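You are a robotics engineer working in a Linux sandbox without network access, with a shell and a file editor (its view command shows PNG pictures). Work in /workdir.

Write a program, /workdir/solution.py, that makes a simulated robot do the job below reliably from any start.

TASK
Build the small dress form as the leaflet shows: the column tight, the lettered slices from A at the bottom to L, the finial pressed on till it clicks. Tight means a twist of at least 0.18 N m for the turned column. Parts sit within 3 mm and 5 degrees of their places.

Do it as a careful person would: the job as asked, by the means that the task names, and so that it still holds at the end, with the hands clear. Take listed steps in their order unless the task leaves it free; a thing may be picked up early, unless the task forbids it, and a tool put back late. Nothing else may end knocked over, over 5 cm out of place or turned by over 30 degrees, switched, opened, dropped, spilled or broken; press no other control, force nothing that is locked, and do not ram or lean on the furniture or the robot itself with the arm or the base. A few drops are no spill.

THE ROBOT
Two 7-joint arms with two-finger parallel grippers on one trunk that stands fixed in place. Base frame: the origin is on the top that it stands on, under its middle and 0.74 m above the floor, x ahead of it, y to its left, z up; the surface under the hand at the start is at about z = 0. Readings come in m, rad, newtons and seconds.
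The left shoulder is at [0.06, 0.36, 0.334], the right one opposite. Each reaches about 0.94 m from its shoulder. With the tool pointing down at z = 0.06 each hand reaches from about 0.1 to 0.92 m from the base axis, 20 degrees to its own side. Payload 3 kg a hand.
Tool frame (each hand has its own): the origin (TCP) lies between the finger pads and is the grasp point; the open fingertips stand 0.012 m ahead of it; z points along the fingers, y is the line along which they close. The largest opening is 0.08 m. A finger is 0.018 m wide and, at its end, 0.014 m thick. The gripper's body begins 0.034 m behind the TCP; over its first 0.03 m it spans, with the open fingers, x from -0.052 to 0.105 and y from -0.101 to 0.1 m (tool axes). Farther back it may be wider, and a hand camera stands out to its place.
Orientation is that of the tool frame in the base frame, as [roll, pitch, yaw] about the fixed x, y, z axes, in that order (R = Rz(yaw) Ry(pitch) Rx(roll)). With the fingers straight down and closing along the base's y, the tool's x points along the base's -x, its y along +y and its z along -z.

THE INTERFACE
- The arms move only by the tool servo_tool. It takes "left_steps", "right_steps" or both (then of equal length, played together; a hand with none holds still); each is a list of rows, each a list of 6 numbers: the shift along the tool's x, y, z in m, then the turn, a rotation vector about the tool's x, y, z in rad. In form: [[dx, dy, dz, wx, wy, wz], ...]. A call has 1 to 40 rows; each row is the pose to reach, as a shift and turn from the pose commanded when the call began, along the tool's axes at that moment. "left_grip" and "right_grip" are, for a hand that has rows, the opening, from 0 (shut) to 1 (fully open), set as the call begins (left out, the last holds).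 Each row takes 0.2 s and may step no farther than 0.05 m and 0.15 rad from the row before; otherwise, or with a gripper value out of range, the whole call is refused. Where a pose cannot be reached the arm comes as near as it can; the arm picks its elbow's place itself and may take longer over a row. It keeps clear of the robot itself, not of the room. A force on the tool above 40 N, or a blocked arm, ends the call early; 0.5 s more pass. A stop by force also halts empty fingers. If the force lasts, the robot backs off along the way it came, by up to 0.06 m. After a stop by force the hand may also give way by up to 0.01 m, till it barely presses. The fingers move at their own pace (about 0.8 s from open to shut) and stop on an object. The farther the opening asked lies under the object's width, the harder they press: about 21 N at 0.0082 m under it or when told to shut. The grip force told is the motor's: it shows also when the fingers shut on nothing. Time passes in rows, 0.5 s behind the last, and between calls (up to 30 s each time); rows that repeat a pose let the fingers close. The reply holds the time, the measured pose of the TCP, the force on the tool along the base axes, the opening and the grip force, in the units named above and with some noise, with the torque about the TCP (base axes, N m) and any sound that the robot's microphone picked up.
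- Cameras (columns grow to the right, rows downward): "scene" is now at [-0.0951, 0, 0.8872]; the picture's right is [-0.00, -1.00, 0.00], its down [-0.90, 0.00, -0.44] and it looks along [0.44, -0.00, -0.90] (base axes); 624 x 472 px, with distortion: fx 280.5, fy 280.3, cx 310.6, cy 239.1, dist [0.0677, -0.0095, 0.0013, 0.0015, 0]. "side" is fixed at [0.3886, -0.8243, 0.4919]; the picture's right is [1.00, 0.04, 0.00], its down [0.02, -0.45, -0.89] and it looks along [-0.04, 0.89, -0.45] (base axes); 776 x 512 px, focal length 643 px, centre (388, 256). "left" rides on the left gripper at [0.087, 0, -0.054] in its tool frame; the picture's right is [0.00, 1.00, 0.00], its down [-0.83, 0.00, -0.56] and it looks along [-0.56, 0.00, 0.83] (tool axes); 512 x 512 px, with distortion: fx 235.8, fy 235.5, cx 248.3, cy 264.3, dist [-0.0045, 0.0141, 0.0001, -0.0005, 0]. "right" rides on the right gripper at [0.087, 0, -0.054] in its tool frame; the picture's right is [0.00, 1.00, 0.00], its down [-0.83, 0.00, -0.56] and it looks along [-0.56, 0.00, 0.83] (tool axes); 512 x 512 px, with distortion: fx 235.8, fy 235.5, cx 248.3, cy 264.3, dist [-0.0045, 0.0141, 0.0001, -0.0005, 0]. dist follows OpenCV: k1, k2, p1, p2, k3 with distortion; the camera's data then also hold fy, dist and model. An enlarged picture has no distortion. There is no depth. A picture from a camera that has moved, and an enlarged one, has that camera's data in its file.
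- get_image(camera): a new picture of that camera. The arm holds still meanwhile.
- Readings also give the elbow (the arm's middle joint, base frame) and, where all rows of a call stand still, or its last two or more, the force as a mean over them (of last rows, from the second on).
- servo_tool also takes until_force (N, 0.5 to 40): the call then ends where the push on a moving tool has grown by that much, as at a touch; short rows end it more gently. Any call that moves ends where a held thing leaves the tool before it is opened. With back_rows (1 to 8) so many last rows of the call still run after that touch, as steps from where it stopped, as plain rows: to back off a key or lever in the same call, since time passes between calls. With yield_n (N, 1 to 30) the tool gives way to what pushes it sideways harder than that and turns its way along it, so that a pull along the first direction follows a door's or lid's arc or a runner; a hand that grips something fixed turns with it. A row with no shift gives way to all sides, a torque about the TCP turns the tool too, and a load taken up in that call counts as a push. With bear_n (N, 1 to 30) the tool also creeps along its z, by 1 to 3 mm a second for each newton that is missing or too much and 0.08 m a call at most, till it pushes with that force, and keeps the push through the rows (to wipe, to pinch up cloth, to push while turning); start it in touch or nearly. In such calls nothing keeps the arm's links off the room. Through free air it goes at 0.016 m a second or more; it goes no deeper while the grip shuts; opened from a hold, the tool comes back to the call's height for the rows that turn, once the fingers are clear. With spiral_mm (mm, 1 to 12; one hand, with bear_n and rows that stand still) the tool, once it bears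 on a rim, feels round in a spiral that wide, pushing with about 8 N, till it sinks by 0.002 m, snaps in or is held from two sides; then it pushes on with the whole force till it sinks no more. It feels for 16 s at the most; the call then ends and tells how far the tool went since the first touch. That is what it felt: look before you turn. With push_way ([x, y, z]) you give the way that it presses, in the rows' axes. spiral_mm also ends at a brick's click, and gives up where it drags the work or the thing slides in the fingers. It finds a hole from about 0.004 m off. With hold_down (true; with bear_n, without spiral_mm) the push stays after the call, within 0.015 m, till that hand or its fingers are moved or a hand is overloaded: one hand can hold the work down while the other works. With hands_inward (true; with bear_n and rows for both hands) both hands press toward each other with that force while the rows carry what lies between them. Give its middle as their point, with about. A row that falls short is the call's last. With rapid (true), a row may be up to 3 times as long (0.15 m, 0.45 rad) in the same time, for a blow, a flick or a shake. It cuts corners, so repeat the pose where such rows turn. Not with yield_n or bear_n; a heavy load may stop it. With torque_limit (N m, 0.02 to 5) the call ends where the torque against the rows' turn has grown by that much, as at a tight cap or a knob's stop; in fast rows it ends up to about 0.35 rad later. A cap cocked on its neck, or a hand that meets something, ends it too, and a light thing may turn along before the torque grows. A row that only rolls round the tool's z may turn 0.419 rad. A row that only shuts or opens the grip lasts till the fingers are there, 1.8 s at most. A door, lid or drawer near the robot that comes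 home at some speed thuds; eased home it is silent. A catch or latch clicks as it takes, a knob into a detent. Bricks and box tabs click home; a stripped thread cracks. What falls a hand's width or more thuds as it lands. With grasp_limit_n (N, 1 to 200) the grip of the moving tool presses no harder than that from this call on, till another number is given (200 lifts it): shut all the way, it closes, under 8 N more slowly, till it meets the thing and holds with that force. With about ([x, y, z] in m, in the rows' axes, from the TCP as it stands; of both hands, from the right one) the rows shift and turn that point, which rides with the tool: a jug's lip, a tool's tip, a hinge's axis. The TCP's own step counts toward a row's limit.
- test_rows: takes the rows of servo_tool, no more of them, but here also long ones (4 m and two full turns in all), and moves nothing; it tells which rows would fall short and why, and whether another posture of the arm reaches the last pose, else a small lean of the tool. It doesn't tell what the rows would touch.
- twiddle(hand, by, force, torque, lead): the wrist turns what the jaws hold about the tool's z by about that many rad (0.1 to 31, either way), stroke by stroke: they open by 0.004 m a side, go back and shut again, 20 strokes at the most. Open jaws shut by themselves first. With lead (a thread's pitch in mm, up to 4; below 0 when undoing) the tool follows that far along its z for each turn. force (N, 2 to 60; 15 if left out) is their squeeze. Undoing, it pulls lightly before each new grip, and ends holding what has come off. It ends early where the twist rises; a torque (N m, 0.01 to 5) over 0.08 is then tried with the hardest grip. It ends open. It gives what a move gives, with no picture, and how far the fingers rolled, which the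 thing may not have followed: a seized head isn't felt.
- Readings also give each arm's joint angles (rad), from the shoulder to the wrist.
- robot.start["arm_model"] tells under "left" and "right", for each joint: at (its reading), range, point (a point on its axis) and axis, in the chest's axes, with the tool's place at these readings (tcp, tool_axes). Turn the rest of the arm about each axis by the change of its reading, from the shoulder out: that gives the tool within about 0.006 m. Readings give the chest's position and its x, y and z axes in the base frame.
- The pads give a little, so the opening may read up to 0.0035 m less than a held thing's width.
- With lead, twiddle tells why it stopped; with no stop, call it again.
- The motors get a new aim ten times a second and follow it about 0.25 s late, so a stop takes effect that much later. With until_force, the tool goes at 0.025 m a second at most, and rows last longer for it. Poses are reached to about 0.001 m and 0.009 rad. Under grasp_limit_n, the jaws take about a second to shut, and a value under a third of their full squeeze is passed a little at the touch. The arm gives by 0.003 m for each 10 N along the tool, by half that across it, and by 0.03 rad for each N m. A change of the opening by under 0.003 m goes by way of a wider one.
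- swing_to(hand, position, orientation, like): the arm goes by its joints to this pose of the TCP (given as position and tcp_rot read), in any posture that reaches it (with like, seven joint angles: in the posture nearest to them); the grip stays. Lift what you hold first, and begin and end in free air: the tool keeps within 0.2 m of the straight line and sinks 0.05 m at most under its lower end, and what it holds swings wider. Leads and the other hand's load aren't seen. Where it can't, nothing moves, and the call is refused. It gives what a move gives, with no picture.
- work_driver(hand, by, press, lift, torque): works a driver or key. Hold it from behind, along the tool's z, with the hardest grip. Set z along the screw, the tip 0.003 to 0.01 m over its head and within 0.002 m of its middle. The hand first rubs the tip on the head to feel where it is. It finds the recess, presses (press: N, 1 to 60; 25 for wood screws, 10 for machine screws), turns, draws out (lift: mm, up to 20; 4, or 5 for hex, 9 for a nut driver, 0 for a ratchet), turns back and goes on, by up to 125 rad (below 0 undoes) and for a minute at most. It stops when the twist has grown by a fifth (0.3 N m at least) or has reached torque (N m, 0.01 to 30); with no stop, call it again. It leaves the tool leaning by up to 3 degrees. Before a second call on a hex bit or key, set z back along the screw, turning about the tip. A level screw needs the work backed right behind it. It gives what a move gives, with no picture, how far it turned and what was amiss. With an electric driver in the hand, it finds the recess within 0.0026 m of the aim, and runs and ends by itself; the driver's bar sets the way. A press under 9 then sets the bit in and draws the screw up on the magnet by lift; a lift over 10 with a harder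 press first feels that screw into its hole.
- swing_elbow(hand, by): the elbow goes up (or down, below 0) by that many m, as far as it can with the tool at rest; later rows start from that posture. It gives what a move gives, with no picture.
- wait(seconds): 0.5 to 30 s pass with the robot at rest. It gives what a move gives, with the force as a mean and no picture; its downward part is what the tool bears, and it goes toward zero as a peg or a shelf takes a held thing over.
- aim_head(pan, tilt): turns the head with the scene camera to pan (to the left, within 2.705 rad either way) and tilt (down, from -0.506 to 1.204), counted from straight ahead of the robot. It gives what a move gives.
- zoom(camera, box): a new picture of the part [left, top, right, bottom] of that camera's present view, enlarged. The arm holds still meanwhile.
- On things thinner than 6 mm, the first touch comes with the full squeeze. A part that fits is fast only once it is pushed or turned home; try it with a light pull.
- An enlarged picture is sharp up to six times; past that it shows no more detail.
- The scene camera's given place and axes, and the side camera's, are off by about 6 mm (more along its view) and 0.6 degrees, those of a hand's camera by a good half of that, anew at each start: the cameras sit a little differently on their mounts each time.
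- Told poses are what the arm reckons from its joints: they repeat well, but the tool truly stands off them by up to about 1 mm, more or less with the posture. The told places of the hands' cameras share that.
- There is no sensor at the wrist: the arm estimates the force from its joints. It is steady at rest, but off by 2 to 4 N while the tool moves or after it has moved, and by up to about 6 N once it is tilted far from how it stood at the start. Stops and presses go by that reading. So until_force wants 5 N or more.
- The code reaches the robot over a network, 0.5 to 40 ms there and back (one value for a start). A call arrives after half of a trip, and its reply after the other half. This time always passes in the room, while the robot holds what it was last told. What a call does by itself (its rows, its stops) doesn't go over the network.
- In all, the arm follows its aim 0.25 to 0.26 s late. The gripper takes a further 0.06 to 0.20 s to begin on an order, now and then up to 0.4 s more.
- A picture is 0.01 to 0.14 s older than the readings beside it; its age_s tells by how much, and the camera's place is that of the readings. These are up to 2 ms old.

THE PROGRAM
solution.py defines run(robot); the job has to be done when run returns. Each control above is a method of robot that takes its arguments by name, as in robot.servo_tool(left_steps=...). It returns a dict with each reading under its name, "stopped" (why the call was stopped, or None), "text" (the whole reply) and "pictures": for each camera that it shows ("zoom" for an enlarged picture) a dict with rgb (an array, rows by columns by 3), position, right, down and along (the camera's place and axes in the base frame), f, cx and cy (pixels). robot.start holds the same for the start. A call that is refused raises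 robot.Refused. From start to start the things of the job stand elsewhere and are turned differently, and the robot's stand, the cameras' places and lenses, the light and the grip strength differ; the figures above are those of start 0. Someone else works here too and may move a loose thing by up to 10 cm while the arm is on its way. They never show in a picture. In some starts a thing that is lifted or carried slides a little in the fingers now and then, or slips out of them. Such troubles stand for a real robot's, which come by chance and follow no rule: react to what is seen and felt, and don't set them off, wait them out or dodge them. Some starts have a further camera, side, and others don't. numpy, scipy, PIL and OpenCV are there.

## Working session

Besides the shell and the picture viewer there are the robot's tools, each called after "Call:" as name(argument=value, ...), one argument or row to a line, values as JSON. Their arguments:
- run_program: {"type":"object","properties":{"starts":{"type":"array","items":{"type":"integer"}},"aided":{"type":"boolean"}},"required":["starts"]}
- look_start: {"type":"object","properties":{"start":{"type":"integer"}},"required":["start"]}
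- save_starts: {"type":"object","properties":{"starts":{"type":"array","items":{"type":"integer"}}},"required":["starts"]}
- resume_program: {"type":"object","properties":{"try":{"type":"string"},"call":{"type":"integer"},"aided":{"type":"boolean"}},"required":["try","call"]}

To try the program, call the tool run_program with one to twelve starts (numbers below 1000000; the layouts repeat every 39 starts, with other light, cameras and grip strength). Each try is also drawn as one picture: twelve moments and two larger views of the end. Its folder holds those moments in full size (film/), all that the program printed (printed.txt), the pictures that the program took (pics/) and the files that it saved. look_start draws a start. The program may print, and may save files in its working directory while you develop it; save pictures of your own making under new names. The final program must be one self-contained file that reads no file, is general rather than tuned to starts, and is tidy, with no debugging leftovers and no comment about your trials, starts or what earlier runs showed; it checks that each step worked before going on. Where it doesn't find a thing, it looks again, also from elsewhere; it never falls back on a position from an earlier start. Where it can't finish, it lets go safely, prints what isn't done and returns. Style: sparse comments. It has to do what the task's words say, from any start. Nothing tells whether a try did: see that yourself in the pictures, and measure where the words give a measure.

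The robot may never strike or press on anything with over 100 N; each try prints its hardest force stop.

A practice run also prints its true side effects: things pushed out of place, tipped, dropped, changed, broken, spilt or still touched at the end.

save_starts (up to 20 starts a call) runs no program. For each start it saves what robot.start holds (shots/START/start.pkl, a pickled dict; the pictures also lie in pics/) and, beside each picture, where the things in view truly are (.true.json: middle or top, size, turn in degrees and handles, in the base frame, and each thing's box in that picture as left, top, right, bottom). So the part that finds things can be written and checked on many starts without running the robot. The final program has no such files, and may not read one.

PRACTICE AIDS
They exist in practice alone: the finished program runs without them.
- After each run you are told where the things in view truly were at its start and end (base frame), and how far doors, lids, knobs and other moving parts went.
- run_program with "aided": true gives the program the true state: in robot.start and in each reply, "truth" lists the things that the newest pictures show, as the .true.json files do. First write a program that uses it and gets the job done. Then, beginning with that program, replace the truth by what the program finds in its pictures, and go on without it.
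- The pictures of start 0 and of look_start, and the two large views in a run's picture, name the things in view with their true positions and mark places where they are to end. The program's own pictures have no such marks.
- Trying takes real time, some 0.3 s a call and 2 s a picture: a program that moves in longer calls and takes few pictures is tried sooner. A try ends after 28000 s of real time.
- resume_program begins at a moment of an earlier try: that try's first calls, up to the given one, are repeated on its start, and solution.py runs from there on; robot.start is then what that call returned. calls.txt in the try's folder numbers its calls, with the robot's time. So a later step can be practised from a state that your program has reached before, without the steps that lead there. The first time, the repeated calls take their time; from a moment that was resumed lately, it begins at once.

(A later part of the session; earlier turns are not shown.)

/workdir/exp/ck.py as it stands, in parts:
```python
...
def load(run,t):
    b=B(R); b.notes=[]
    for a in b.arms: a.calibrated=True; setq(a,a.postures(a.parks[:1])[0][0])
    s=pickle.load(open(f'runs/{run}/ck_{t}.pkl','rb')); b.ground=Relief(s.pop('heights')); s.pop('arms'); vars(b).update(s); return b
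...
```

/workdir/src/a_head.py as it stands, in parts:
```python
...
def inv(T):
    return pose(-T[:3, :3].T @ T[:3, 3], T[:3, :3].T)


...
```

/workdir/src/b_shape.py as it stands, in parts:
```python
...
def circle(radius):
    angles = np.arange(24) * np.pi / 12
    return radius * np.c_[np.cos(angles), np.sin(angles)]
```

Call:
run_program(
  starts=[87,88,89,90,91,92,93,94,95,96,97,98],
)

```text
start 87: the program ran to its end; ended at 600 s after 510 calls; force stops 0; side effects: none; picture: runs/033_start87/film.png
truly, at the start (base frame, m): form foot middle [0.357, 0.042, 0.022], turned -94.0 degrees; column collar middle [0.289, 0.207, 0.005], turned -150.0 degrees; hip plate middle [0.484, 0.001, 0.011], turned -90.0 degrees; form slice middle [0.375, 0.172, 0.01], turned -93.0 degrees; form slice middle [0.242, -0.249, 0.01], turned -136.0 degrees; form slice middle [0.257, 0.311, 0.01], turned -118.0 degrees; form slice middle [0.339, -0.108, 0.01], turned -16.0 degrees; form slice middle [0.463, 0.333, 0.01], turned 170.0 degrees; form slice middle [0.559, -0.248, 0.01], turned 76.0 degrees; form slice middle [0.478, 0.158, 0.01], turned 165.0 degrees; form slice middle [0.149, -0.103, 0.01], turned 139.0 degrees; form slice middle [0.356, 0.334, 0.01], turned 115.0 degrees; form slice middle [0.396, -0.252, 0.01], turned -47.0 degrees; form slice middle [0.208, 0.112, 0.01], turned -105.0 degrees; form slice middle [0.483, -0.11, 0.011], turned 63.0 degrees; form neck middle [0.13, 0.143, 0.019], turned -136.0 degrees
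truly, at the end (base frame, m): form foot middle [0.358, 0.042, 0.022], turned -94.0 degrees; column collar middle [0.358, 0.042, 0.027], turned -160.0 degrees; hip plate middle [0.357, 0.04, 0.092], turned 180.0 degrees; form slice middle [0.357, 0.04, 0.106], turned 180.0 degrees; form slice middle [0.357, 0.039, 0.119], turned 180.0 degrees; form slice middle [0.358, 0.039, 0.132], turned 180.0 degrees; form slice middle [0.358, 0.04, 0.145], turned 180.0 degrees; form slice middle [0.358, 0.042, 0.158], turned 179.0 degrees; form slice middle [0.358, 0.042, 0.171], turned 179.0 degrees; form slice middle [0.358, 0.042, 0.184], turned 179.0 degrees; form slice middle [0.358, 0.044, 0.197], turned 180.0 degrees; form slice middle [0.358, 0.046, 0.21], turned 179.0 degrees; form slice middle [0.358, 0.044, 0.223], turned 179.0 degrees; form slice middle [0.357, 0.041, 0.236], turned 179.0 degrees; form slice middle [0.358, 0.04, 0.25], turned 179.0 degrees; form neck middle [0.358, 0.041, 0.271], turned -154.0 degrees
T: it found no way there; nothing moved
The dress form is built.
real 644 cpu 34

start 88: the program ran to its end; ended at 682 s after 570 calls; force stops 0; side effects: none; picture: runs/033_start88/film.png
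truly, at the start (base frame, m): form foot middle [0.327, 0.087, 0.022], turned -90.0 degrees; column collar middle [0.168, -0.016, 0.005], turned 12.0 degrees; hip plate middle [0.446, 0.122, 0.011], turned -75.0 degrees; form slice middle [0.354, 0.224, 0.01], turned -101.0 degrees; form slice middle [0.103, -0.117, 0.01], turned -46.0 degrees; form slice middle [0.139, 0.255, 0.01], turned -175.0 degrees; form slice middle [0.338, -0.079, 0.01], turned -84.0 degrees; form slice middle [0.425, 0.364, 0.01], turned -72.0 degrees; form slice middle [0.514, -0.173, 0.01], turned 178.0 degrees; form slice middle [0.434, 0.243, 0.01], turned -94.0 degrees; form slice middle [0.259, -0.062, 0.01], turned 94.0 degrees; form slice middle [0.316, 0.332, 0.01], turned -82.0 degrees; form slice middle [0.296, -0.185, 0.01], turned 29.0 degrees; form slice middle [0.198, 0.097, 0.01], turned 34.0 degrees; form slice middle [0.454, 0.026, 0.011], turned 97.0 degrees; form neck middle [0.202, 0.432, 0.019], turned 63.0 degrees
truly, at the end (base frame, m): form foot middle [0.327, 0.087, 0.022], turned -89.0 degrees; column collar middle [0.327, 0.087, 0.027], turned 8.0 degrees; hip plate middle [0.327, 0.088, 0.092], turned -22.0 degrees; form slice middle [0.327, 0.088, 0.106], turned -22.0 degrees; form slice middle [0.328, 0.089, 0.119], turned -22.0 degrees; form slice middle [0.327, 0.088, 0.132], turned -22.0 degrees; form slice middle [0.327, 0.087, 0.145], turned -22.0 degrees; form slice middle [0.327, 0.086, 0.158], turned -22.0 degrees; form slice middle [0.327, 0.086, 0.171], turned -22.0 degrees; form slice middle [0.327, 0.085, 0.184], turned -22.0 degrees; form slice middle [0.327, 0.084, 0.197], turned -22.0 degrees; form slice middle [0.326, 0.083, 0.21],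 turned -22.0 degrees; form slice middle [0.327, 0.085, 0.223], turned -22.0 degrees; form slice middle [0.328, 0.087, 0.236], turned -22.0 degrees; form slice middle [0.328, 0.088, 0.25], turned -22.0 degrees; form neck middle [0.327, 0.087, 0.271], turned 36.0 degrees
The dress form is built.
real 697 cpu 39

start 89: the program ran to its end; ended at 639 s after 551 calls; force stops 0; side effects: none; picture: runs/033_start89/film.png
truly, at the start (base frame, m): form foot middle [0.337, -0.024, 0.022], turned -90.0 degrees; column collar middle [0.232, 0.032, 0.005], turned -11.0 degrees; hip plate middle [0.45, 0.018, 0.011], turned -87.0 degrees; form slice middle [0.324, 0.115, 0.01], turned -45.0 degrees; form slice middle [0.113, -0.239, 0.01], turned -8.0 degrees; form slice middle [0.189, 0.269, 0.01], turned -38.0 degrees; form slice middle [0.346, -0.164, 0.01], turned -89.0 degrees; form slice middle [0.492, 0.324, 0.01], turned 28.0 degrees; form slice middle [0.448, -0.315, 0.01], turned -94.0 degrees; form slice middle [0.439, 0.144, 0.01], turned 71.0 degrees; form slice middle [0.251, -0.226, 0.01], turned 78.0 degrees; form slice middle [0.297, 0.247, 0.01], turned -84.0 degrees; form slice middle [0.354, -0.309, 0.01], turned -134.0 degrees; form slice middle [0.144, 0.066, 0.01], turned 27.0 degrees; form slice middle [0.422, -0.21, 0.011], turned -6.0 degrees; form neck middle [0.395, 0.253, 0.019], turned -51.0 degrees
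truly, at the end (base frame, m): form foot middle [0.336, -0.024, 0.022], turned -88.0 degrees; column collar middle [0.337, -0.024, 0.027], turned 8.0 degrees; hip plate middle [0.336, -0.023, 0.092], turned 0.0 degrees; form slice middle [0.336, -0.023, 0.106], turned 0.0 degrees; form slice middle [0.337, -0.022, 0.119], turned 0.0 degrees; form slice middle [0.337, -0.023, 0.132], turned 1.0 degrees; form slice middle [0.337, -0.023, 0.145], turned 1.0 degrees; form slice middle [0.338, -0.025, 0.158], turned 1.0 degrees; form slice middle [0.337, -0.025, 0.171], turned 1.0 degrees; form slice middle [0.337, -0.026, 0.184], turned 1.0 degrees; form slice middle [0.337, -0.027, 0.197], turned 1.0 degrees; form slice middle [0.337, -0.029, 0.21], turned 1.0 degrees; form slice middle [0.337, -0.027, 0.223], turned 1.0 degrees; form slice middle [0.337, -0.024, 0.236], turned 1.0 degrees; form slice middle [0.337, -0.023, 0.25], turned 1.0 degrees; form neck middle [0.337, -0.024, 0.271], turned -54.0 degrees
T: J has moved or fallen
The dress form is built.
real 677 cpu 36

start 90: the program ran to its end; ended at 619 s after 547 calls; force stops 0; side effects: none; picture: runs/033_start90/film.png
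truly, at the start (base frame, m): form foot middle [0.387, -0.094, 0.022], turned 101.0 degrees; column collar middle [0.177, 0.119, 0.005], turned -81.0 degrees; hip plate middle [0.502, -0.067, 0.011], turned -92.0 degrees; form slice middle [0.395, 0.101, 0.01], turned 124.0 degrees; form slice middle [0.249, -0.37, 0.01], turned 41.0 degrees; form slice middle [0.175, 0.213, 0.01], turned 16.0 degrees; form slice middle [0.375, -0.263, 0.01], turned -9.0 degrees; form slice middle [0.633, 0.232, 0.01], turned -141.0 degrees; form slice middle [0.569, -0.392, 0.01], turned 90.0 degrees; form slice middle [0.492, 0.048, 0.01], turned -69.0 degrees; form slice middle [0.187, -0.206, 0.01], turned -8.0 degrees; form slice middle [0.287, 0.241, 0.01], turned 9.0 degrees; form slice middle [0.388, -0.364, 0.01], turned 162.0 degrees; form slice middle [0.226, -0.026, 0.01], turned -95.0 degrees; form slice middle [0.483, -0.296, 0.011], turned 71.0 degrees; form neck middle [0.449, 0.293, 0.019], turned 100.0 degrees
truly, at the end (base frame, m): form foot middle [0.387, -0.094, 0.022], turned 103.0 degrees; column collar middle [0.387, -0.094, 0.027], turned -109.0 degrees; hip plate middle [0.388, -0.095, 0.092], turned -157.0 degrees; form slice middle [0.388, -0.095, 0.106], turned -157.0 degrees; form slice middle [0.388, -0.096, 0.119], turned -157.0 degrees; form slice middle [0.388, -0.096, 0.132], turned -157.0 degrees; form slice middle [0.388, -0.095, 0.145], turned -157.0 degrees; form slice middle [0.388, -0.094, 0.158], turned -157.0 degrees; form slice middle [0.388, -0.094, 0.171], turned -157.0 degrees; form slice middle [0.388, -0.093, 0.184], turned -157.0 degrees; form slice middle [0.387, -0.093, 0.197], turned -157.0 degrees; form slice middle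 [0.386, -0.09, 0.21], turned -157.0 degrees; form slice middle [0.388, -0.092, 0.223], turned -157.0 degrees; form slice middle [0.389, -0.095, 0.236], turned -157.0 degrees; form slice middle [0.389, -0.095, 0.25], turned -157.0 degrees; form neck middle [0.389, -0.094, 0.271], turned 88.0 degrees
T: collar has moved or fallen
The dress form is built.
real 676 cpu 35

start 91: the program ran to its end; ended at 699 s after 577 calls; force stops 0; side effects: none; picture: runs/033_start91/film.png
truly, at the start (base frame, m): form foot middle [0.372, -0.056, 0.022], turned -85.0 degrees; column collar middle [0.123, 0.079, 0.005], turned 77.0 degrees; hip plate middle [0.482, 0.023, 0.011], turned 95.0 degrees; form slice middle [0.376, 0.074, 0.01], turned -88.0 degrees; form slice middle [0.186, -0.288, 0.01], turned 163.0 degrees; form slice middle [0.299, 0.217, 0.01], turned -58.0 degrees; form slice middle [0.375, -0.158, 0.01], turned -179.0 degrees; form slice middle [0.541, 0.258, 0.01], turned -164.0 degrees; form slice middle [0.445, -0.28, 0.01], turned -73.0 degrees; form slice middle [0.395, 0.202, 0.01], turned 116.0 degrees; form slice middle [0.196, -0.11, 0.01], turned 102.0 degrees; form slice middle [0.403, 0.329, 0.01], turned 152.0 degrees; form slice middle [0.308, -0.244, 0.01], turned -80.0 degrees; form slice middle [0.224, 0.1, 0.01], turned 7.0 degrees; form slice middle [0.484, -0.108, 0.011], turned 97.0 degrees; form neck middle [0.189, 0.0, 0.019], turned 114.0 degrees
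truly, at the end (base frame, m): form foot middle [0.4, -0.053, 0.022], turned -83.0 degrees; column collar middle [0.4, -0.053, 0.027], turned 64.0 degrees; hip plate middle [0.399, -0.054, 0.092], turned 135.0 degrees; form slice middle [0.399, -0.054, 0.106], turned 135.0 degrees; form slice middle [0.399, -0.055, 0.119], turned 135.0 degrees; form slice middle [0.399, -0.055, 0.132], turned 135.0 degrees; form slice middle [0.4, -0.054, 0.145], turned 136.0 degrees; form slice middle [0.401, -0.053, 0.158], turned 135.0 degrees; form slice middle [0.401, -0.052, 0.171], turned 135.0 degrees; form slice middle [0.402, -0.052, 0.184], turned 135.0 degrees; form slice middle [0.402, -0.051, 0.197], turned 136.0 degrees; form slice middle [0.404, -0.05, 0.21], turned 136.0 degrees; form slice middle [0.402, -0.051, 0.223], turned 136.0 degrees; form slice middle [0.4, -0.053, 0.236], turned 135.0 degrees; form slice middle [0.4, -0.054, 0.25], turned 135.0 degrees; form neck middle [0.401, -0.053, 0.271], turned 140.0 degrees
T: foot is not seen where it was put
T: it found no way there; nothing moved
The dress form is built.
real 724 cpu 49

start 92: the program ran to its end; ended at 627 s after 550 calls; force stops 0; side effects: none; picture: runs/033_start92/film.png
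truly, at the start (base frame, m): form foot middle [0.348, 0.014, 0.022], turned -97.0 degrees; column collar middle [0.103, 0.164, 0.005], turned -105.0 degrees; hip plate middle [0.478, -0.006, 0.011], turned -93.0 degrees; form slice middle [0.321, 0.142, 0.01], turned 85.0 degrees; form slice middle [0.313, -0.254, 0.01], turned -71.0 degrees; form slice middle [0.246, 0.383, 0.01], turned -155.0 degrees; form slice middle [0.387, -0.108, 0.01], turned -23.0 degrees; form slice middle [0.452, 0.243, 0.01], turned -3.0 degrees; form slice middle [0.532, -0.304, 0.01], turned -54.0 degrees; form slice middle [0.468, 0.132, 0.01], turned -22.0 degrees; form slice middle [0.174, -0.146, 0.01], turned -106.0 degrees; form slice middle [0.349, 0.274, 0.01], turned -92.0 degrees; form slice middle [0.426, -0.267, 0.01], turned 168.0 degrees; form slice middle [0.202, 0.079, 0.01], turned 158.0 degrees; form slice middle [0.474, -0.149, 0.011], turned -109.0 degrees; form neck middle [0.09, 0.221, 0.019], turned -48.0 degrees
truly, at the end (base frame, m): form foot middle [0.348, 0.012, 0.022], turned -91.0 degrees; column collar middle [0.348, 0.012, 0.027], turned -134.0 degrees; hip plate middle [0.348, 0.014, 0.092], turned -23.0 degrees; form slice middle [0.349, 0.014, 0.106], turned -22.0 degrees; form slice middle [0.349, 0.014, 0.119], turned -22.0 degrees; form slice middle [0.349, 0.014, 0.132], turned -22.0 degrees; form slice middle [0.349, 0.013, 0.145], turned -22.0 degrees; form slice middle [0.349, 0.012, 0.158], turned -22.0 degrees; form slice middle [0.348, 0.011, 0.171], turned -22.0 degrees; form slice middle [0.348, 0.011, 0.184], turned -23.0 degrees; form slice middle [0.348, 0.01, 0.197], turned -23.0 degrees; form slice middle [0.347, 0.008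, 0.21], turned -23.0 degrees; form slice middle [0.348, 0.01, 0.223], turned -23.0 degrees; form slice middle [0.349, 0.013, 0.236], turned -23.0 degrees; form slice middle [0.349, 0.014, 0.25], turned -22.0 degrees; form neck middle [0.349, 0.013, 0.271], turned -15.0 degrees
T: it found no way there; nothing moved
The dress form is built.
real 654 cpu 36

start 93: the program ran to its end; ended at 699 s after 594 calls; force stops 0; side effects: none; picture: runs/033_start93/film.png
truly, at the start (base frame, m): form foot middle [0.391, 0.04, 0.022], turned -91.0 degrees; column collar middle [0.251, 0.396, 0.005], turned 145.0 degrees; hip plate middle [0.497, 0.037, 0.011], turned -90.0 degrees; form slice middle [0.385, 0.186, 0.01], turned -3.0 degrees; form slice middle [0.11, -0.164, 0.01], turned -18.0 degrees; form slice middle [0.269, 0.249, 0.01], turned -108.0 degrees; form slice middle [0.317, -0.094, 0.01], turned -56.0 degrees; form slice middle [0.475, 0.289, 0.01], turned -1.0 degrees; form slice middle [0.409, -0.139, 0.01], turned 83.0 degrees; form slice middle [0.474, 0.154, 0.01], turned -106.0 degrees; form slice middle [0.208, -0.15, 0.01], turned 94.0 degrees; form slice middle [0.356, 0.375, 0.01], turned -11.0 degrees; form slice middle [0.329, -0.25, 0.01], turned -136.0 degrees; form slice middle [0.224, 0.051, 0.01], turned -25.0 degrees; form slice middle [0.487, -0.16, 0.011], turned 91.0 degrees; form neck middle [0.163, 0.276, 0.019], turned 126.0 degrees
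truly, at the end (base frame, m): form foot middle [0.391, 0.04, 0.022], turned -89.0 degrees; column collar middle [0.391, 0.04, 0.027], turned -135.0 degrees; hip plate middle [0.392, 0.038, 0.092], turned -157.0 degrees; form slice middle [0.392, 0.038, 0.106], turned -157.0 degrees; form slice middle [0.392, 0.037, 0.119], turned -158.0 degrees; form slice middle [0.391, 0.038, 0.132], turned -158.0 degrees; form slice middle [0.391, 0.039, 0.145], turned -158.0 degrees; form slice middle [0.391, 0.04, 0.158], turned -158.0 degrees; form slice middle [0.391, 0.04, 0.171], turned -158.0 degrees; form slice middle [0.391, 0.04, 0.184], turned -158.0 degrees; form slice middle [0.391, 0.042, 0.197], turned -158.0 degrees; form slice middle [0.391, 0.044, 0.21], turned -158.0 degrees; form slice middle [0.392, 0.041, 0.223], turned -158.0 degrees; form slice middle [0.393, 0.039, 0.236], turned -158.0 degrees; form slice middle [0.393, 0.039, 0.25], turned -158.0 degrees; form neck middle [0.392, 0.04, 0.271], turned 119.0 degrees
T: hip has moved or fallen
T: G has moved or fallen
T: no hand can get at ring
T: no hand can get at ring
T: no hand can get at ring
T: no hand can get at ring
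T: no hand can get at ring
T: no hand can get at ring
T: no hand can get at ring
T: no hand can get at ring
T: no hand can get at ring
T: no hand can get at ring
T: no hand can get at ring
T: no hand can get at ring
T: no hand can get at ring
T: no hand can get at ring
T: no hand can get at ring
Stopped: no hand can get at ring.
Not done: ring, finial
real 755 cpu 79

start 94: the program ran to its end; ended at 622 s after 544 calls; force stops 0; side effects: none; picture: runs/033_start94/film.png
truly, at the start (base frame, m): form foot middle [0.348, -0.1, 0.022], turned -88.0 degrees; column collar middle [0.201, -0.08, 0.005], turned -177.0 degrees; hip plate middle [0.478, -0.16, 0.011], turned -104.0 degrees; form slice middle [0.373, 0.029, 0.01], turned -34.0 degrees; form slice middle [0.282, -0.497, 0.01], turned 121.0 degrees; form slice middle [0.171, 0.111, 0.01], turned 161.0 degrees; form slice middle [0.389, -0.222, 0.01], turned -95.0 degrees; form slice middle [0.439, 0.141, 0.01], turned -76.0 degrees; form slice middle [0.547, -0.433, 0.01], turned 93.0 degrees; form slice middle [0.467, 0.005, 0.01], turned -80.0 degrees; form slice middle [0.268, -0.258, 0.01], turned 127.0 degrees; form slice middle [0.336, 0.16, 0.01], turned -4.0 degrees; form slice middle [0.339, -0.362, 0.01], turned -98.0 degrees; form slice middle [0.148, -0.015, 0.01], turned -17.0 degrees; form slice middle [0.417, -0.327, 0.011], turned -57.0 degrees; form neck middle [0.612, 0.139, 0.019], turned -19.0 degrees
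truly, at the end (base frame, m): form foot middle [0.348, -0.1, 0.022], turned -85.0 degrees; column collar middle [0.348, -0.1, 0.027], turned 168.0 degrees; hip plate middle [0.348, -0.098, 0.092], turned 1.0 degrees; form slice middle [0.348, -0.098, 0.106], turned 1.0 degrees; form slice middle [0.348, -0.097, 0.119], turned 1.0 degrees; form slice middle [0.348, -0.098, 0.132], turned 1.0 degrees; form slice middle [0.348, -0.099, 0.145], turned 1.0 degrees; form slice middle [0.348, -0.1, 0.158], turned 1.0 degrees; form slice middle [0.349, -0.1, 0.171], turned 1.0 degrees; form slice middle [0.349, -0.101, 0.184], turned 1.0 degrees; form slice middle [0.348, -0.102, 0.197], turned 1.0 degrees; form slice middle [0.348, -0.104, 0.21], turned 1.0 degrees; form slice middle [0.348, -0.102, 0.223], turned 1.0 degrees; form slice middle [0.348, -0.098, 0.236], turned 1.0 degrees; form slice middle [0.348, -0.098, 0.25], turned 1.0 degrees; form neck middle [0.348, -0.099, 0.271], turned -151.0 degrees
The dress form is built.
real 646 cpu 33

start 95: the program ran to its end; ended at 703 s after 579 calls; force stops 0; side effects: none; picture: runs/033_start95/film.png
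truly, at the start (base frame, m): form foot middle [0.346, 0.037, 0.022], turned -85.0 degrees; column collar middle [0.274, -0.083, 0.005], turned -91.0 degrees; hip plate middle [0.483, 0.055, 0.011], turned -87.0 degrees; form slice middle [0.377, 0.162, 0.01], turned -88.0 degrees; form slice middle [0.261, -0.158, 0.01], turned -91.0 degrees; form slice middle [0.112, 0.198, 0.01], turned 89.0 degrees; form slice middle [0.368, -0.166, 0.01], turned 39.0 degrees; form slice middle [0.479, 0.264, 0.01], turned 94.0 degrees; form slice middle [0.54, -0.279, 0.01], turned -65.0 degrees; form slice middle [0.46, 0.163, 0.01], turned -35.0 degrees; form slice middle [0.158, -0.215, 0.01], turned -94.0 degrees; form slice middle [0.299, 0.267, 0.01], turned -87.0 degrees; form slice middle [0.344, -0.29, 0.01], turned 21.0 degrees; form slice middle [0.214, 0.163, 0.01], turned 115.0 degrees; form slice middle [0.459, -0.078, 0.011], turned -63.0 degrees; form neck middle [0.226, 0.385, 0.019], turned -29.0 degrees
truly, at the end (base frame, m): form foot middle [0.247, 0.035, 0.022], turned -85.0 degrees; column collar middle [0.247, 0.035, 0.027], turned -118.0 degrees; hip plate middle [0.247, 0.033, 0.092], turned -157.0 degrees; form slice middle [0.248, 0.033, 0.106], turned -157.0 degrees; form slice middle [0.248, 0.032, 0.119], turned -157.0 degrees; form slice middle [0.248, 0.033, 0.132], turned -157.0 degrees; form slice middle [0.248, 0.035, 0.145], turned -157.0 degrees; form slice middle [0.247, 0.036, 0.158], turned -156.0 degrees; form slice middle [0.247, 0.036, 0.171], turned -156.0 degrees; form slice middle [0.247, 0.036, 0.184], turned -156.0 degrees; form slice middle [0.247, 0.038, 0.197], turned -156.0 degrees; form slice middle [0.246, 0.039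, 0.21], turned -156.0 degrees; form slice middle [0.247, 0.037, 0.223], turned -156.0 degrees; form slice middle [0.248, 0.034, 0.236], turned -156.0 degrees; form slice middle [0.248, 0.033, 0.25], turned -156.0 degrees; form neck middle [0.248, 0.034, 0.271], turned -127.0 degrees
T: foot is not seen where it was put
T: I has moved or fallen
The dress form is built.
real 726 cpu 45

start 96: the program ran to its end; ended at 713 s after 624 calls; force stops 0; side effects: none; picture: runs/033_start96/film.png
truly, at the start (base frame, m): form foot middle [0.353, -0.049, 0.022], turned -84.0 degrees; column collar middle [0.175, -0.118, 0.005], turned 14.0 degrees; hip plate middle [0.482, -0.083, 0.011], turned 177.0 degrees; form slice middle [0.409, 0.087, 0.01], turned -79.0 degrees; form slice middle [0.27, -0.338, 0.01], turned 170.0 degrees; form slice middle [0.166, 0.208, 0.01], turned -66.0 degrees; form slice middle [0.351, -0.229, 0.01], turned -103.0 degrees; form slice middle [0.527, 0.212, 0.01], turned -134.0 degrees; form slice middle [0.535, -0.37, 0.01], turned -25.0 degrees; form slice middle [0.491, -0.006, 0.01], turned 95.0 degrees; form slice middle [0.218, -0.19, 0.01], turned -84.0 degrees; form slice middle [0.316, 0.08, 0.01], turned -75.0 degrees; form slice middle [0.392, -0.334, 0.01], turned -135.0 degrees; form slice middle [0.145, 0.04, 0.01], turned 89.0 degrees; form slice middle [0.47, -0.178, 0.011], turned -144.0 degrees; form neck middle [0.247, 0.267, 0.019], turned -38.0 degrees
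truly, at the end (base frame, m): form foot middle [0.352, -0.049, 0.022], turned -81.0 degrees; column collar middle [0.352, -0.049, 0.027], turned 41.0 degrees; hip plate middle [0.352, -0.05, 0.092], turned -180.0 degrees; form slice middle [0.352, -0.051, 0.106], turned -180.0 degrees; form slice middle [0.352, -0.051, 0.119], turned -180.0 degrees; form slice middle [0.352, -0.051, 0.132], turned -180.0 degrees; form slice middle [0.352, -0.05, 0.145], turned -180.0 degrees; form slice middle [0.352, -0.049, 0.158], turned 180.0 degrees; form slice middle [0.352, -0.048, 0.171], turned 180.0 degrees; form slice middle [0.353, -0.048, 0.184], turned 180.0 degrees; form slice middle [0.352, -0.046, 0.197], turned 180.0 degrees; form slice middle [0.352, -0.044, 0.21], turned 180.0 degrees; form slice middle [0.353, -0.047, 0.223], turned 180.0 degrees; form slice middle [0.353, -0.05, 0.236], turned 180.0 degrees; form slice middle [0.352, -0.05, 0.25], turned 180.0 degrees; form neck middle [0.353, -0.049, 0.271], turned -57.0 degrees
T: hip has moved or fallen
T: K has moved or fallen
T: no hand can get at finial
T: no hand can get at finial
T: no hand can get at finial
T: no hand can get at finial
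T: no hand can get at finial
T: no hand can get at finial
T: no hand can get at finial
T: no hand can get at finial
T: no hand can get at finial
T: no hand can get at finial
T: no hand can get at finial
T: no hand can get at finial
T: no hand can get at finial
T: no hand can get at finial
T: no hand can get at finial
Stopped: no hand can get at finial.
Not done: finial
real 790 cpu 77

start 97: the program ran to its end; ended at 594 s after 529 calls; force stops 0; side effects: none; picture: runs/033_start97/film.png
truly, at the start (base frame, m): form foot middle [0.376, 0.004, 0.022], turned -90.0 degrees; column collar middle [0.276, 0.395, 0.005], turned 161.0 degrees; hip plate middle [0.486, 0.019, 0.011], turned -90.0 degrees; form slice middle [0.357, 0.158, 0.01], turned -31.0 degrees; form slice middle [0.262, -0.274, 0.01], turned 179.0 degrees; form slice middle [0.293, 0.319, 0.01], turned -160.0 degrees; form slice middle [0.362, -0.14, 0.01], turned 119.0 degrees; form slice middle [0.548, 0.349, 0.01], turned -161.0 degrees; form slice middle [0.457, -0.257, 0.01], turned -76.0 degrees; form slice middle [0.47, 0.185, 0.01], turned 166.0 degrees; form slice middle [0.275, -0.062, 0.01], turned 88.0 degrees; form slice middle [0.394, 0.34, 0.01], turned -102.0 degrees; form slice middle [0.373, -0.253, 0.01], turned -74.0 degrees; form slice middle [0.241, 0.105, 0.01], turned 80.0 degrees; form slice middle [0.467, -0.17, 0.011], turned 145.0 degrees; form neck middle [0.086, 0.168, 0.019], turned 10.0 degrees
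truly, at the end (base frame, m): form foot middle [0.377, 0.004, 0.022], turned -90.0 degrees; column collar middle [0.376, 0.004, 0.027], turned -95.0 degrees; hip plate middle [0.377, 0.003, 0.092], turned -157.0 degrees; form slice middle [0.377, 0.003, 0.106], turned -157.0 degrees; form slice middle [0.378, 0.002, 0.119], turned -157.0 degrees; form slice middle [0.378, 0.003, 0.132], turned -157.0 degrees; form slice middle [0.378, 0.004, 0.145], turned -157.0 degrees; form slice middle [0.377, 0.004, 0.158], turned -157.0 degrees; form slice middle [0.377, 0.005, 0.171], turned -157.0 degrees; form slice middle [0.377, 0.005, 0.184], turned -157.0 degrees; form slice middle [0.377, 0.006, 0.197], turned -158.0 degrees; form slice middle [0.376, 0.008, 0.21], turned -158.0 degrees; form slice middle [0.378, 0.006, 0.223], turned -158.0 degrees; form slice middle [0.379, 0.003, 0.236], turned -158.0 degrees; form slice middle [0.38, 0.002, 0.25], turned -158.0 degrees; form neck middle [0.379, 0.003, 0.271], turned 46.0 degrees
T: J has moved or fallen
The dress form is built.
real 636 cpu 34

start 98: the program ran to its end; ended at 645 s after 560 calls; force stops 0; side effects: none; picture: runs/033_start98/film.png
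truly, at the start (base frame, m): form foot middle [0.381, -0.062, 0.022], turned -93.0 degrees; column collar middle [0.167, -0.169, 0.005], turned 107.0 degrees; hip plate middle [0.166, -0.013, 0.011], turned 56.0 degrees; form slice middle [0.349, 0.069, 0.01], turned 4.0 degrees; form slice middle [0.254, -0.305, 0.01], turned -23.0 degrees; form slice middle [0.195, 0.313, 0.01], turned -178.0 degrees; form slice middle [0.398, -0.173, 0.01], turned -5.0 degrees; form slice middle [0.447, 0.179, 0.01], turned -95.0 degrees; form slice middle [0.462, -0.357, 0.01], turned 73.0 degrees; form slice middle [0.458, 0.055, 0.01], turned -99.0 degrees; form slice middle [0.269, -0.162, 0.01], turned 90.0 degrees; form slice middle [0.347, 0.236, 0.01], turned -171.0 degrees; form slice middle [0.377, -0.31, 0.01], turned -74.0 degrees; form slice middle [0.197, 0.136, 0.01], turned 8.0 degrees; form slice middle [0.484, -0.212, 0.011], turned -59.0 degrees; form neck middle [0.559, 0.289, 0.019], turned -26.0 degrees
truly, at the end (base frame, m): form foot middle [0.381, -0.062, 0.022], turned -91.0 degrees; column collar middle [0.381, -0.061, 0.027], turned 139.0 degrees; hip plate middle [0.38, -0.06, 0.092], turned 23.0 degrees; form slice middle [0.379, -0.06, 0.106], turned 23.0 degrees; form slice middle [0.379, -0.06, 0.119], turned 23.0 degrees; form slice middle [0.379, -0.061, 0.132], turned 23.0 degrees; form slice middle [0.379, -0.062, 0.145], turned 23.0 degrees; form slice middle [0.38, -0.063, 0.158], turned 23.0 degrees; form slice middle [0.38, -0.063, 0.171], turned 23.0 degrees; form slice middle [0.381, -0.064, 0.184], turned 23.0 degrees; form slice middle [0.381, -0.065, 0.197], turned 23.0 degrees; form slice middle [0.382, -0.067, 0.21],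 turned 23.0 degrees; form slice middle [0.382, -0.065, 0.223], turned 23.0 degrees; form slice middle [0.38, -0.063, 0.236], turned 23.0 degrees; form slice middle [0.38, -0.062, 0.25], turned 23.0 degrees; form neck middle [0.381, -0.063, 0.271], turned -18.0 degrees
T: H has moved or fallen
The dress form is built.
real 670 cpu 36
```

```bash
cd /workdir; cat exp/ck.py; for r in 93 96; do grep -E "PLAN|TROUBLE|measure [0-9]+ (ring|finial)" runs/033_start$r/log.txt | cut -c1-170 | tail -36 | head -12; ls runs/033_start$r/ck_* | sed 's/.*ck_//' | sort -n | tail -36 | head -8 | tr '\n' ' '; done
```

```text
import sys; sys.path.insert(0,'/workdir/exp')
from why2 import *
def load(run,t):
    b=B(R); b.notes=[]
    for a in b.arms: a.calibrated=True; setq(a,a.postures(a.parks[:1])[0][0])
    s=pickle.load(open(f'runs/{run}/ck_{t}.pkl','rb')); b.ground=Relief(s.pop('heights')); s.pop('arms'); vars(b).update(s); return b
if __name__=='__main__':
    b=load(sys.argv[1],sys.argv[2]); n=sys.argv[3]; why(b,n); p=b.plan(n); print(p.cost,p.use,p.grip)
[  458] PLAN G right 0.1 grip 0 lean 0.0 use 2 [391.7, 40.3, 173.8] yaw -157.8 up [0.0, 0.0, 1.0]
[  488] PLAN H left 0.1 grip 0 lean 0.0 use 2 [391.2, 39.9, 186.8] yaw -157.6 up [0.0, 0.0, 1.0]
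[  512] PLAN I left 1.0 grip 0.4 lean 0.2 use 2 [391.4, 38.8, 199.8] yaw -158.1 up [0.0, 0.0, 1.0]
[  534] PLAN J left 0.0 grip 0 lean 0.0 use 2 [392.3, 38.9, 212.8] yaw -158.1 up [0.0, 0.0, 1.0]
[  558] PLAN K left 0.1 grip 0 lean 0.0 use 2 [392.6, 38.8, 225.8] yaw -158.4 up [0.0, 0.0, 1.0]
[  582] PLAN L right 1.1 grip 1 lean 0.0 use 2 [392.2, 39.0, 238.8] yaw -158.4 up [0.0, 0.0, 1.0]
[  611] PLAN neck left 2.5 grip 1.9 lean 0.93 use 2 [392.6, 39.0, 251.8] yaw -45.5 up [0.0, 0.0, 1.0]
[  668] TROUBLE NoWay no hand can get at ring
[  676]    measure 111 ring 0.69 [666.8, 297.9, -1.9] yaw 0.0 up [-0.0, 0.0, 1.0] moved [4.4, 1.6, -1.9, -0.2, -0.1, -0.0] 
[  678] TROUBLE NoWay no hand can get at ring
[  681]    measure 112 ring 0.71 [666.7, 297.9, -1.8] yaw 0.0 up [-0.0, 0.0, 1.0] moved [4.2, 0.8, -1.8, -0.0, -0.1, -0.0] 
[  683] TROUBLE NoWay no hand can get at ring
224.1.pkl 226.5.pkl 246.7.pkl 266.5.pkl 288.3.pkl 311.2.pkl 332.8.pkl 352.2.pkl [  592] PLAN L left 1.5 grip 0.8 lean 0.4 use 2 [351.4, -48.9, 240.8] yaw 179.9 up [0.0, 0.0, 1.0]
[  622] PLAN neck left 1.3 grip 1.0 lean 0.5 use 2 [351.9, -49.7, 253.8] yaw -45.1 up [0.0, 0.0, 1.0]
[  654] PLAN ring left 0.3 grip 0 lean 0.0 use 2 [352.4, -49.0, 273.8] yaw -45.1 up [0.0, 0.0, 1.0]
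[  660]    measure 110 ring 0.78 [432.6, 277.7, 0.5] yaw -12.4 up [-0.003, 0.003, 1.0] moved [-0.9, -0.5, 0.5, -2.3, -4.1, -0.0] 
[  662]    measure 111 ring 0.76 [432.5, 277.9, 0.3] yaw -12.4 up [-0.003, 0.002, 1.0] moved [-0.2, 0.2, -0.2, -1.3, -3.5, -0.0] 
[  670]    measure 113 ring 0.75 [353.6, -48.6, 318.2] yaw -45.0 up [-0.01, 0.002, 1.0] moved [0.5, 0.2, -0.1, 1.6, -6.7, 0.0] 
[  682]    measure 114 ring 0.79 [352.3, -49.1, 271.6] yaw -45.1 up [-0.002, 0.006, 1.0] moved [0.2, -0.9, -0.3, -2.4, -5.6, -0.0] 
[  698] TROUBLE NoWay no hand can get at finial
[  709]    measure 115 finial 0.75 [482.9, -420.4, -2.1] yaw 0.0 up [-0.001, -0.004, 1.0] moved [0.9, 0.3, -2.1, 4.0, -1.0, 0.0] 
[  711] TROUBLE NoWay no hand can get at finial
[  715]    measure 116 finial 0.74 [483.1, -420.5, -3.3] yaw 0.0 up [-0.002, -0.003, 1.0] moved [1.5, 0.5, -3.3, 3.2, -1.5, 0.0] 
[  717] TROUBLE NoWay no hand can get at finial
239.7.pkl 262.6.pkl 285.3.pkl 303.7.pkl 323.7.pkl 343.8.pkl 366.6.pkl 388.1.pkl 
```

View /workdir/runs/033_start93/film.png

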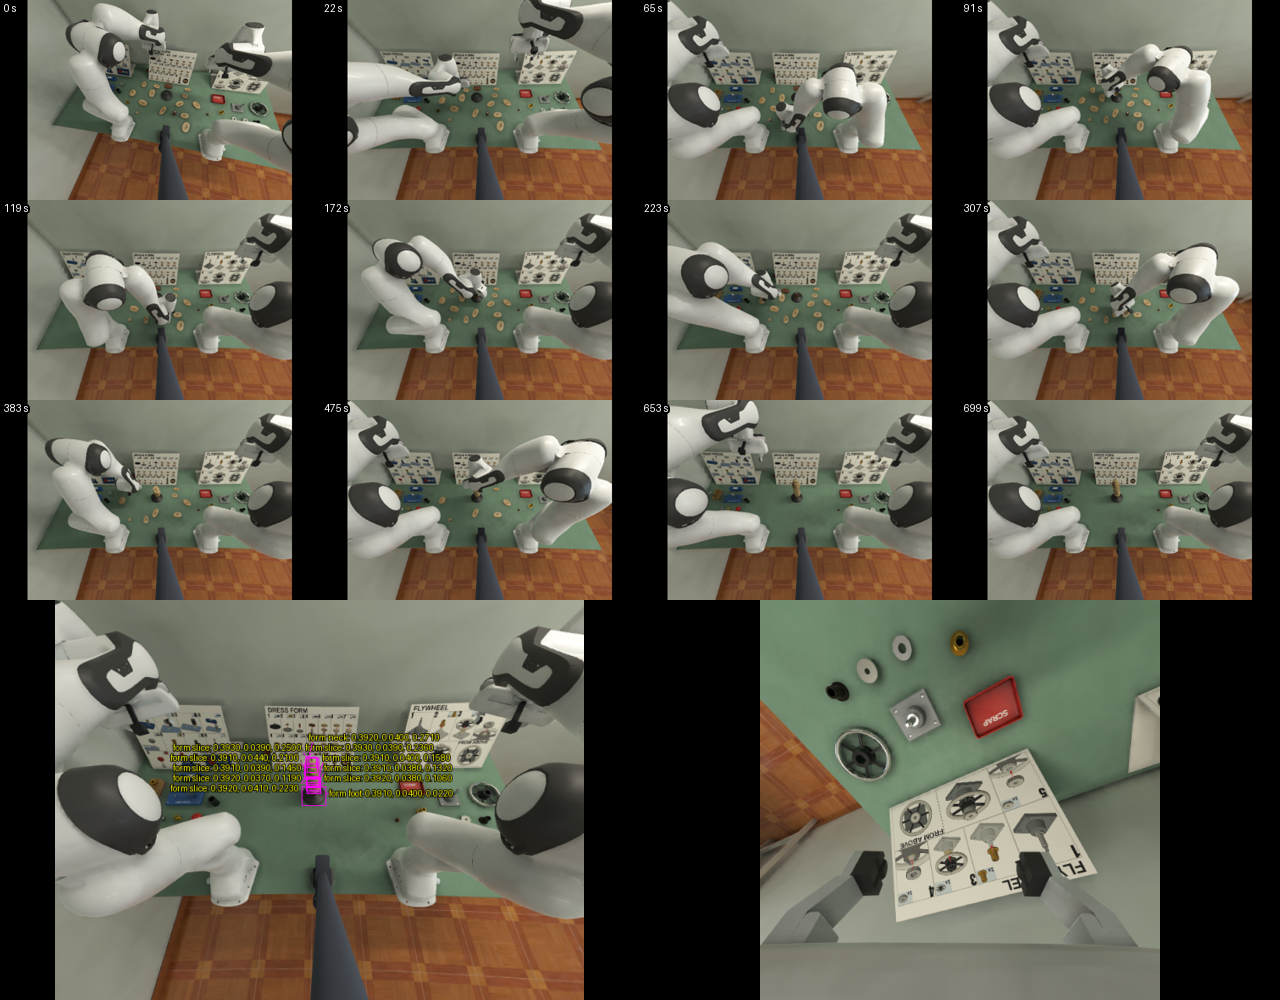

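```bash
cd /workdir && cat exp/why2.py; cat > /tmp/v.py <<'EOF'
import pickle, sys, numpy as np, cv2
sys.path.insert(0,'/workdir')
rows=[]
for run,(x,y) in (('033_start93',(0.667,0.298)),('033_start96',(0.483,-0.420))):
    d=pickle.load(open(f'/workdir/runs/{run}/around.pkl','rb'))
    h=d['heights']; i,j=int((x+0.3)/0.004),int((y+1.1)/0.004)
    w=h[i-50:i+50,j-50:j+50][::-1,::-1]
    im=cv2.applyColorMap(np.clip(w/0.15*255,0,255).astype(np.uint8),cv2.COLORMAP_TURBO); im=cv2.resize(im,(400,400),interpolation=cv2.INTER_NEAREST); cv2.circle(im,(198,198),12,(255,255,255),1)
    vs=[]
    for rgb,f,c,T in d['views']:
        l=np.linalg.inv(T)@[x,y,0,1]; uv=l[:2]/l[2]*f+c
        if l[2]>0 and (uv>0).all() and (uv<rgb.shape[0]).all():
            v=np.ascontiguousarray(rgb[...,::-1]); cv2.circle(v,tuple(uv.astype(int).tolist()),20,(0,255,255),1); vs.append(cv2.resize(v,(400,400)))
    print(run,len(d['views']),len(vs))
    vs=(vs[:1]+vs[-2:])
    rows.append(np.hstack([im]+vs))
cv2.imwrite('/tmp/m.png',np.vstack(rows))
EOF
python3 /tmp/v.py
```

```text
import sys; sys.path.insert(0,'/workdir/exp')
from mock import *
np.set_printoptions(legacy='1.25')
def why(b,n):
    p=b.loose[n][:3,3]; print(p)
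    print({m:(T[:2,3]-p[:2]).round(3) for m,T in b.loose.items() if norm(T[:3,3]-p)<0.2})
    if SHAPES[n].round and lies_flat(b.loose[n]): b.loose[n]=pose(p)@spin(b.arms[int(p[1]<0)].bearing(p))
    T=b.loose[n]; rel=b.relief([n]).widened(.004); out=[]
    for arm in b.arms:
        gs=grips(n,T); P=np.array([T@g.tool for g in gs]); q,s=arm.postures(P); q2,s2=arm.postures(shift(z=.045)@P); o=b.other(arm)
        r=arm.room(q,o,o.upright(o.parks)); r2=arm.room(q2,o,o.upright(o.parks))
        for k,g in enumerate(gs):
            hand=hand_points(round(g.opening,3)); pts=apply(P[k],hand); fl=rel.at(pts)
            least=np.where(hand[:,0]>0.05,0.097,0.102); rr=np.hypot(pts[:,0]-arm.shoulder[0],abs(pts[:,1])-0.36)
            pen=np.where(pts[:,2]<0.16,least-rr,-1); i=pen.argmax(); j=(pts[:,2]-fl).argmin()
            bad=max(pen[i],0)*3+max(0,-(pts[:,2]-fl)[j])*0.2+max(0,min(max(s[k],s2[k]),3)-1)*.05+max(0,-min(r[k],r2[k]))
            out.append((bad,f"{arm.name} w{g.width*1000:.0f} z{P[k,2,3]:.3f} lean {np.arcsin(P[k,2,0]):.2f} yaw {yaw_of(P[k]@DOWN):.2f} s {s[k]:.2f} {s2[k]:.2f} room {r[k]:.3f} keepout {pen[i]:.3f} at {hand[i].round(3)} op {g.opening:.3f} all {rel.headroom(arm,q[k:k+1],g.opening)[0]:.3f} floor {(pts[:,2]-fl)[j]:.3f} at {hand[j].round(3)} {pts[j].round(3)}"))
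    for x in sorted(out)[:8]: print(x[1])
if __name__=='__main__': why(layout(int(sys.argv[1]))[0],sys.argv[2])
033_start93 6 6
033_start96 5 4
```

View /tmp/m.png

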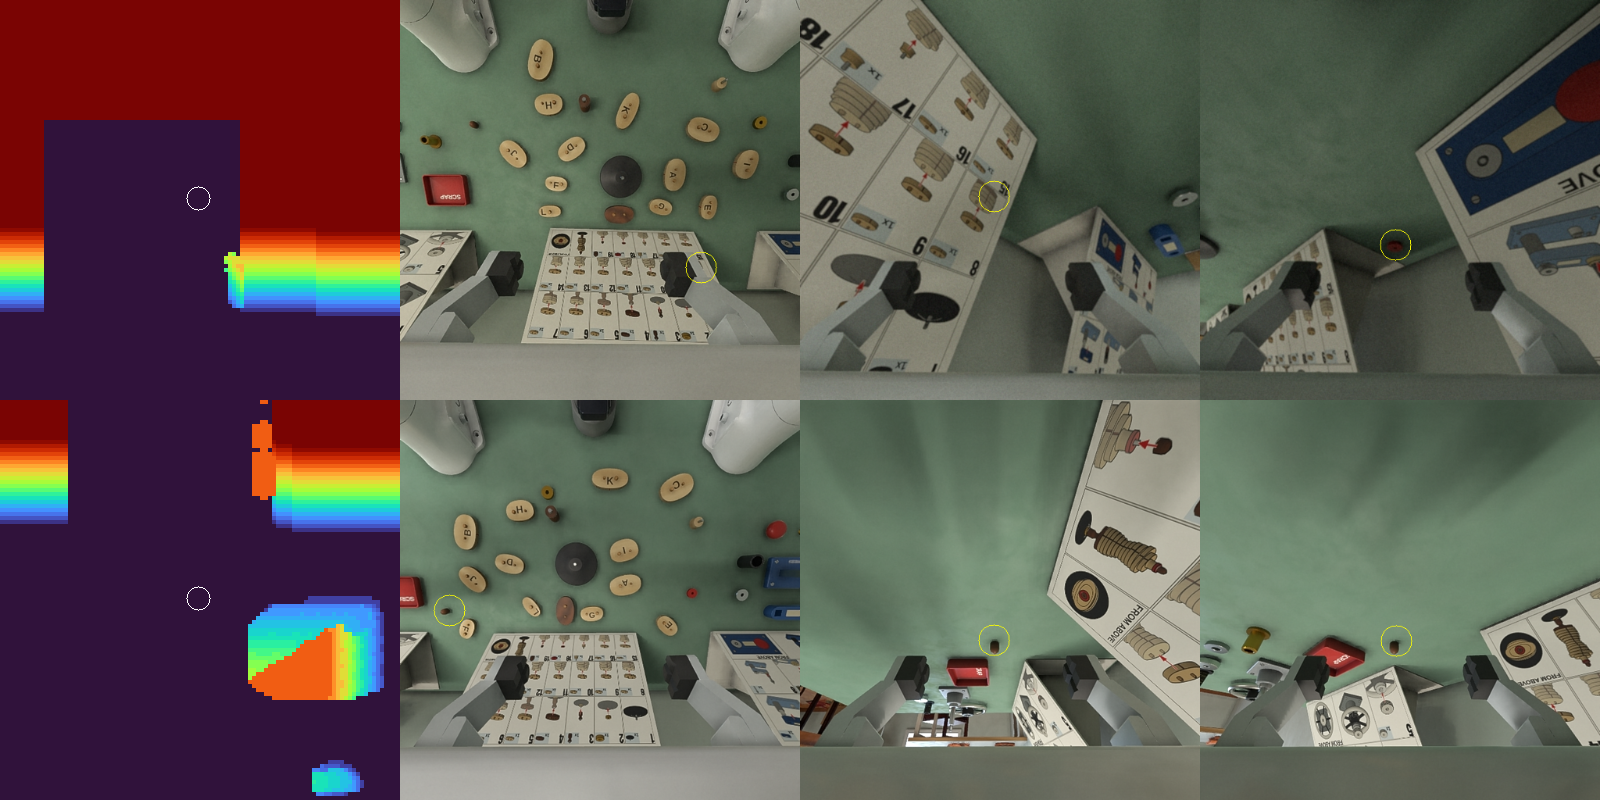

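```bash
cd /workdir && for r in 93 96; do grep -E "STEP (ring|finial)" runs/033_start$r/log.txt | head -4; done; ls -d runs/*_start{15,54,18,57} 2>/dev/null; grep "^.*found" runs/033_start93/log.txt
```

```text
[  648] STEP ring t 627.7
[  666] STEP ring t 644.0
[  672] STEP ring t 650.3
[  676] STEP ring t 653.1
[  654] STEP ring t 618.6
[  682] STEP finial t 640.6
[  696] STEP finial t 651.6
[  701] STEP finial t 657.6
runs/016_start15
runs/017_start15
runs/018_start15
runs/022_start57
[   39] found {'finial': 0.63, 'D': 0.83, 'J': 0.86, 'F': 0.8, 'B': 0.75, 'H': 0.85, 'column': 0.73, 'L': 0.84, 'hip': 0.71, 'foot': 0.71, 'K': 0.84, 'C': 0.82, 'A': 0.82, 'E': 0.83, 'G': 0.77, 'collar': 0.64, 'neck': 0.84, 'I': 0.8, 'ring': 0.69}
```

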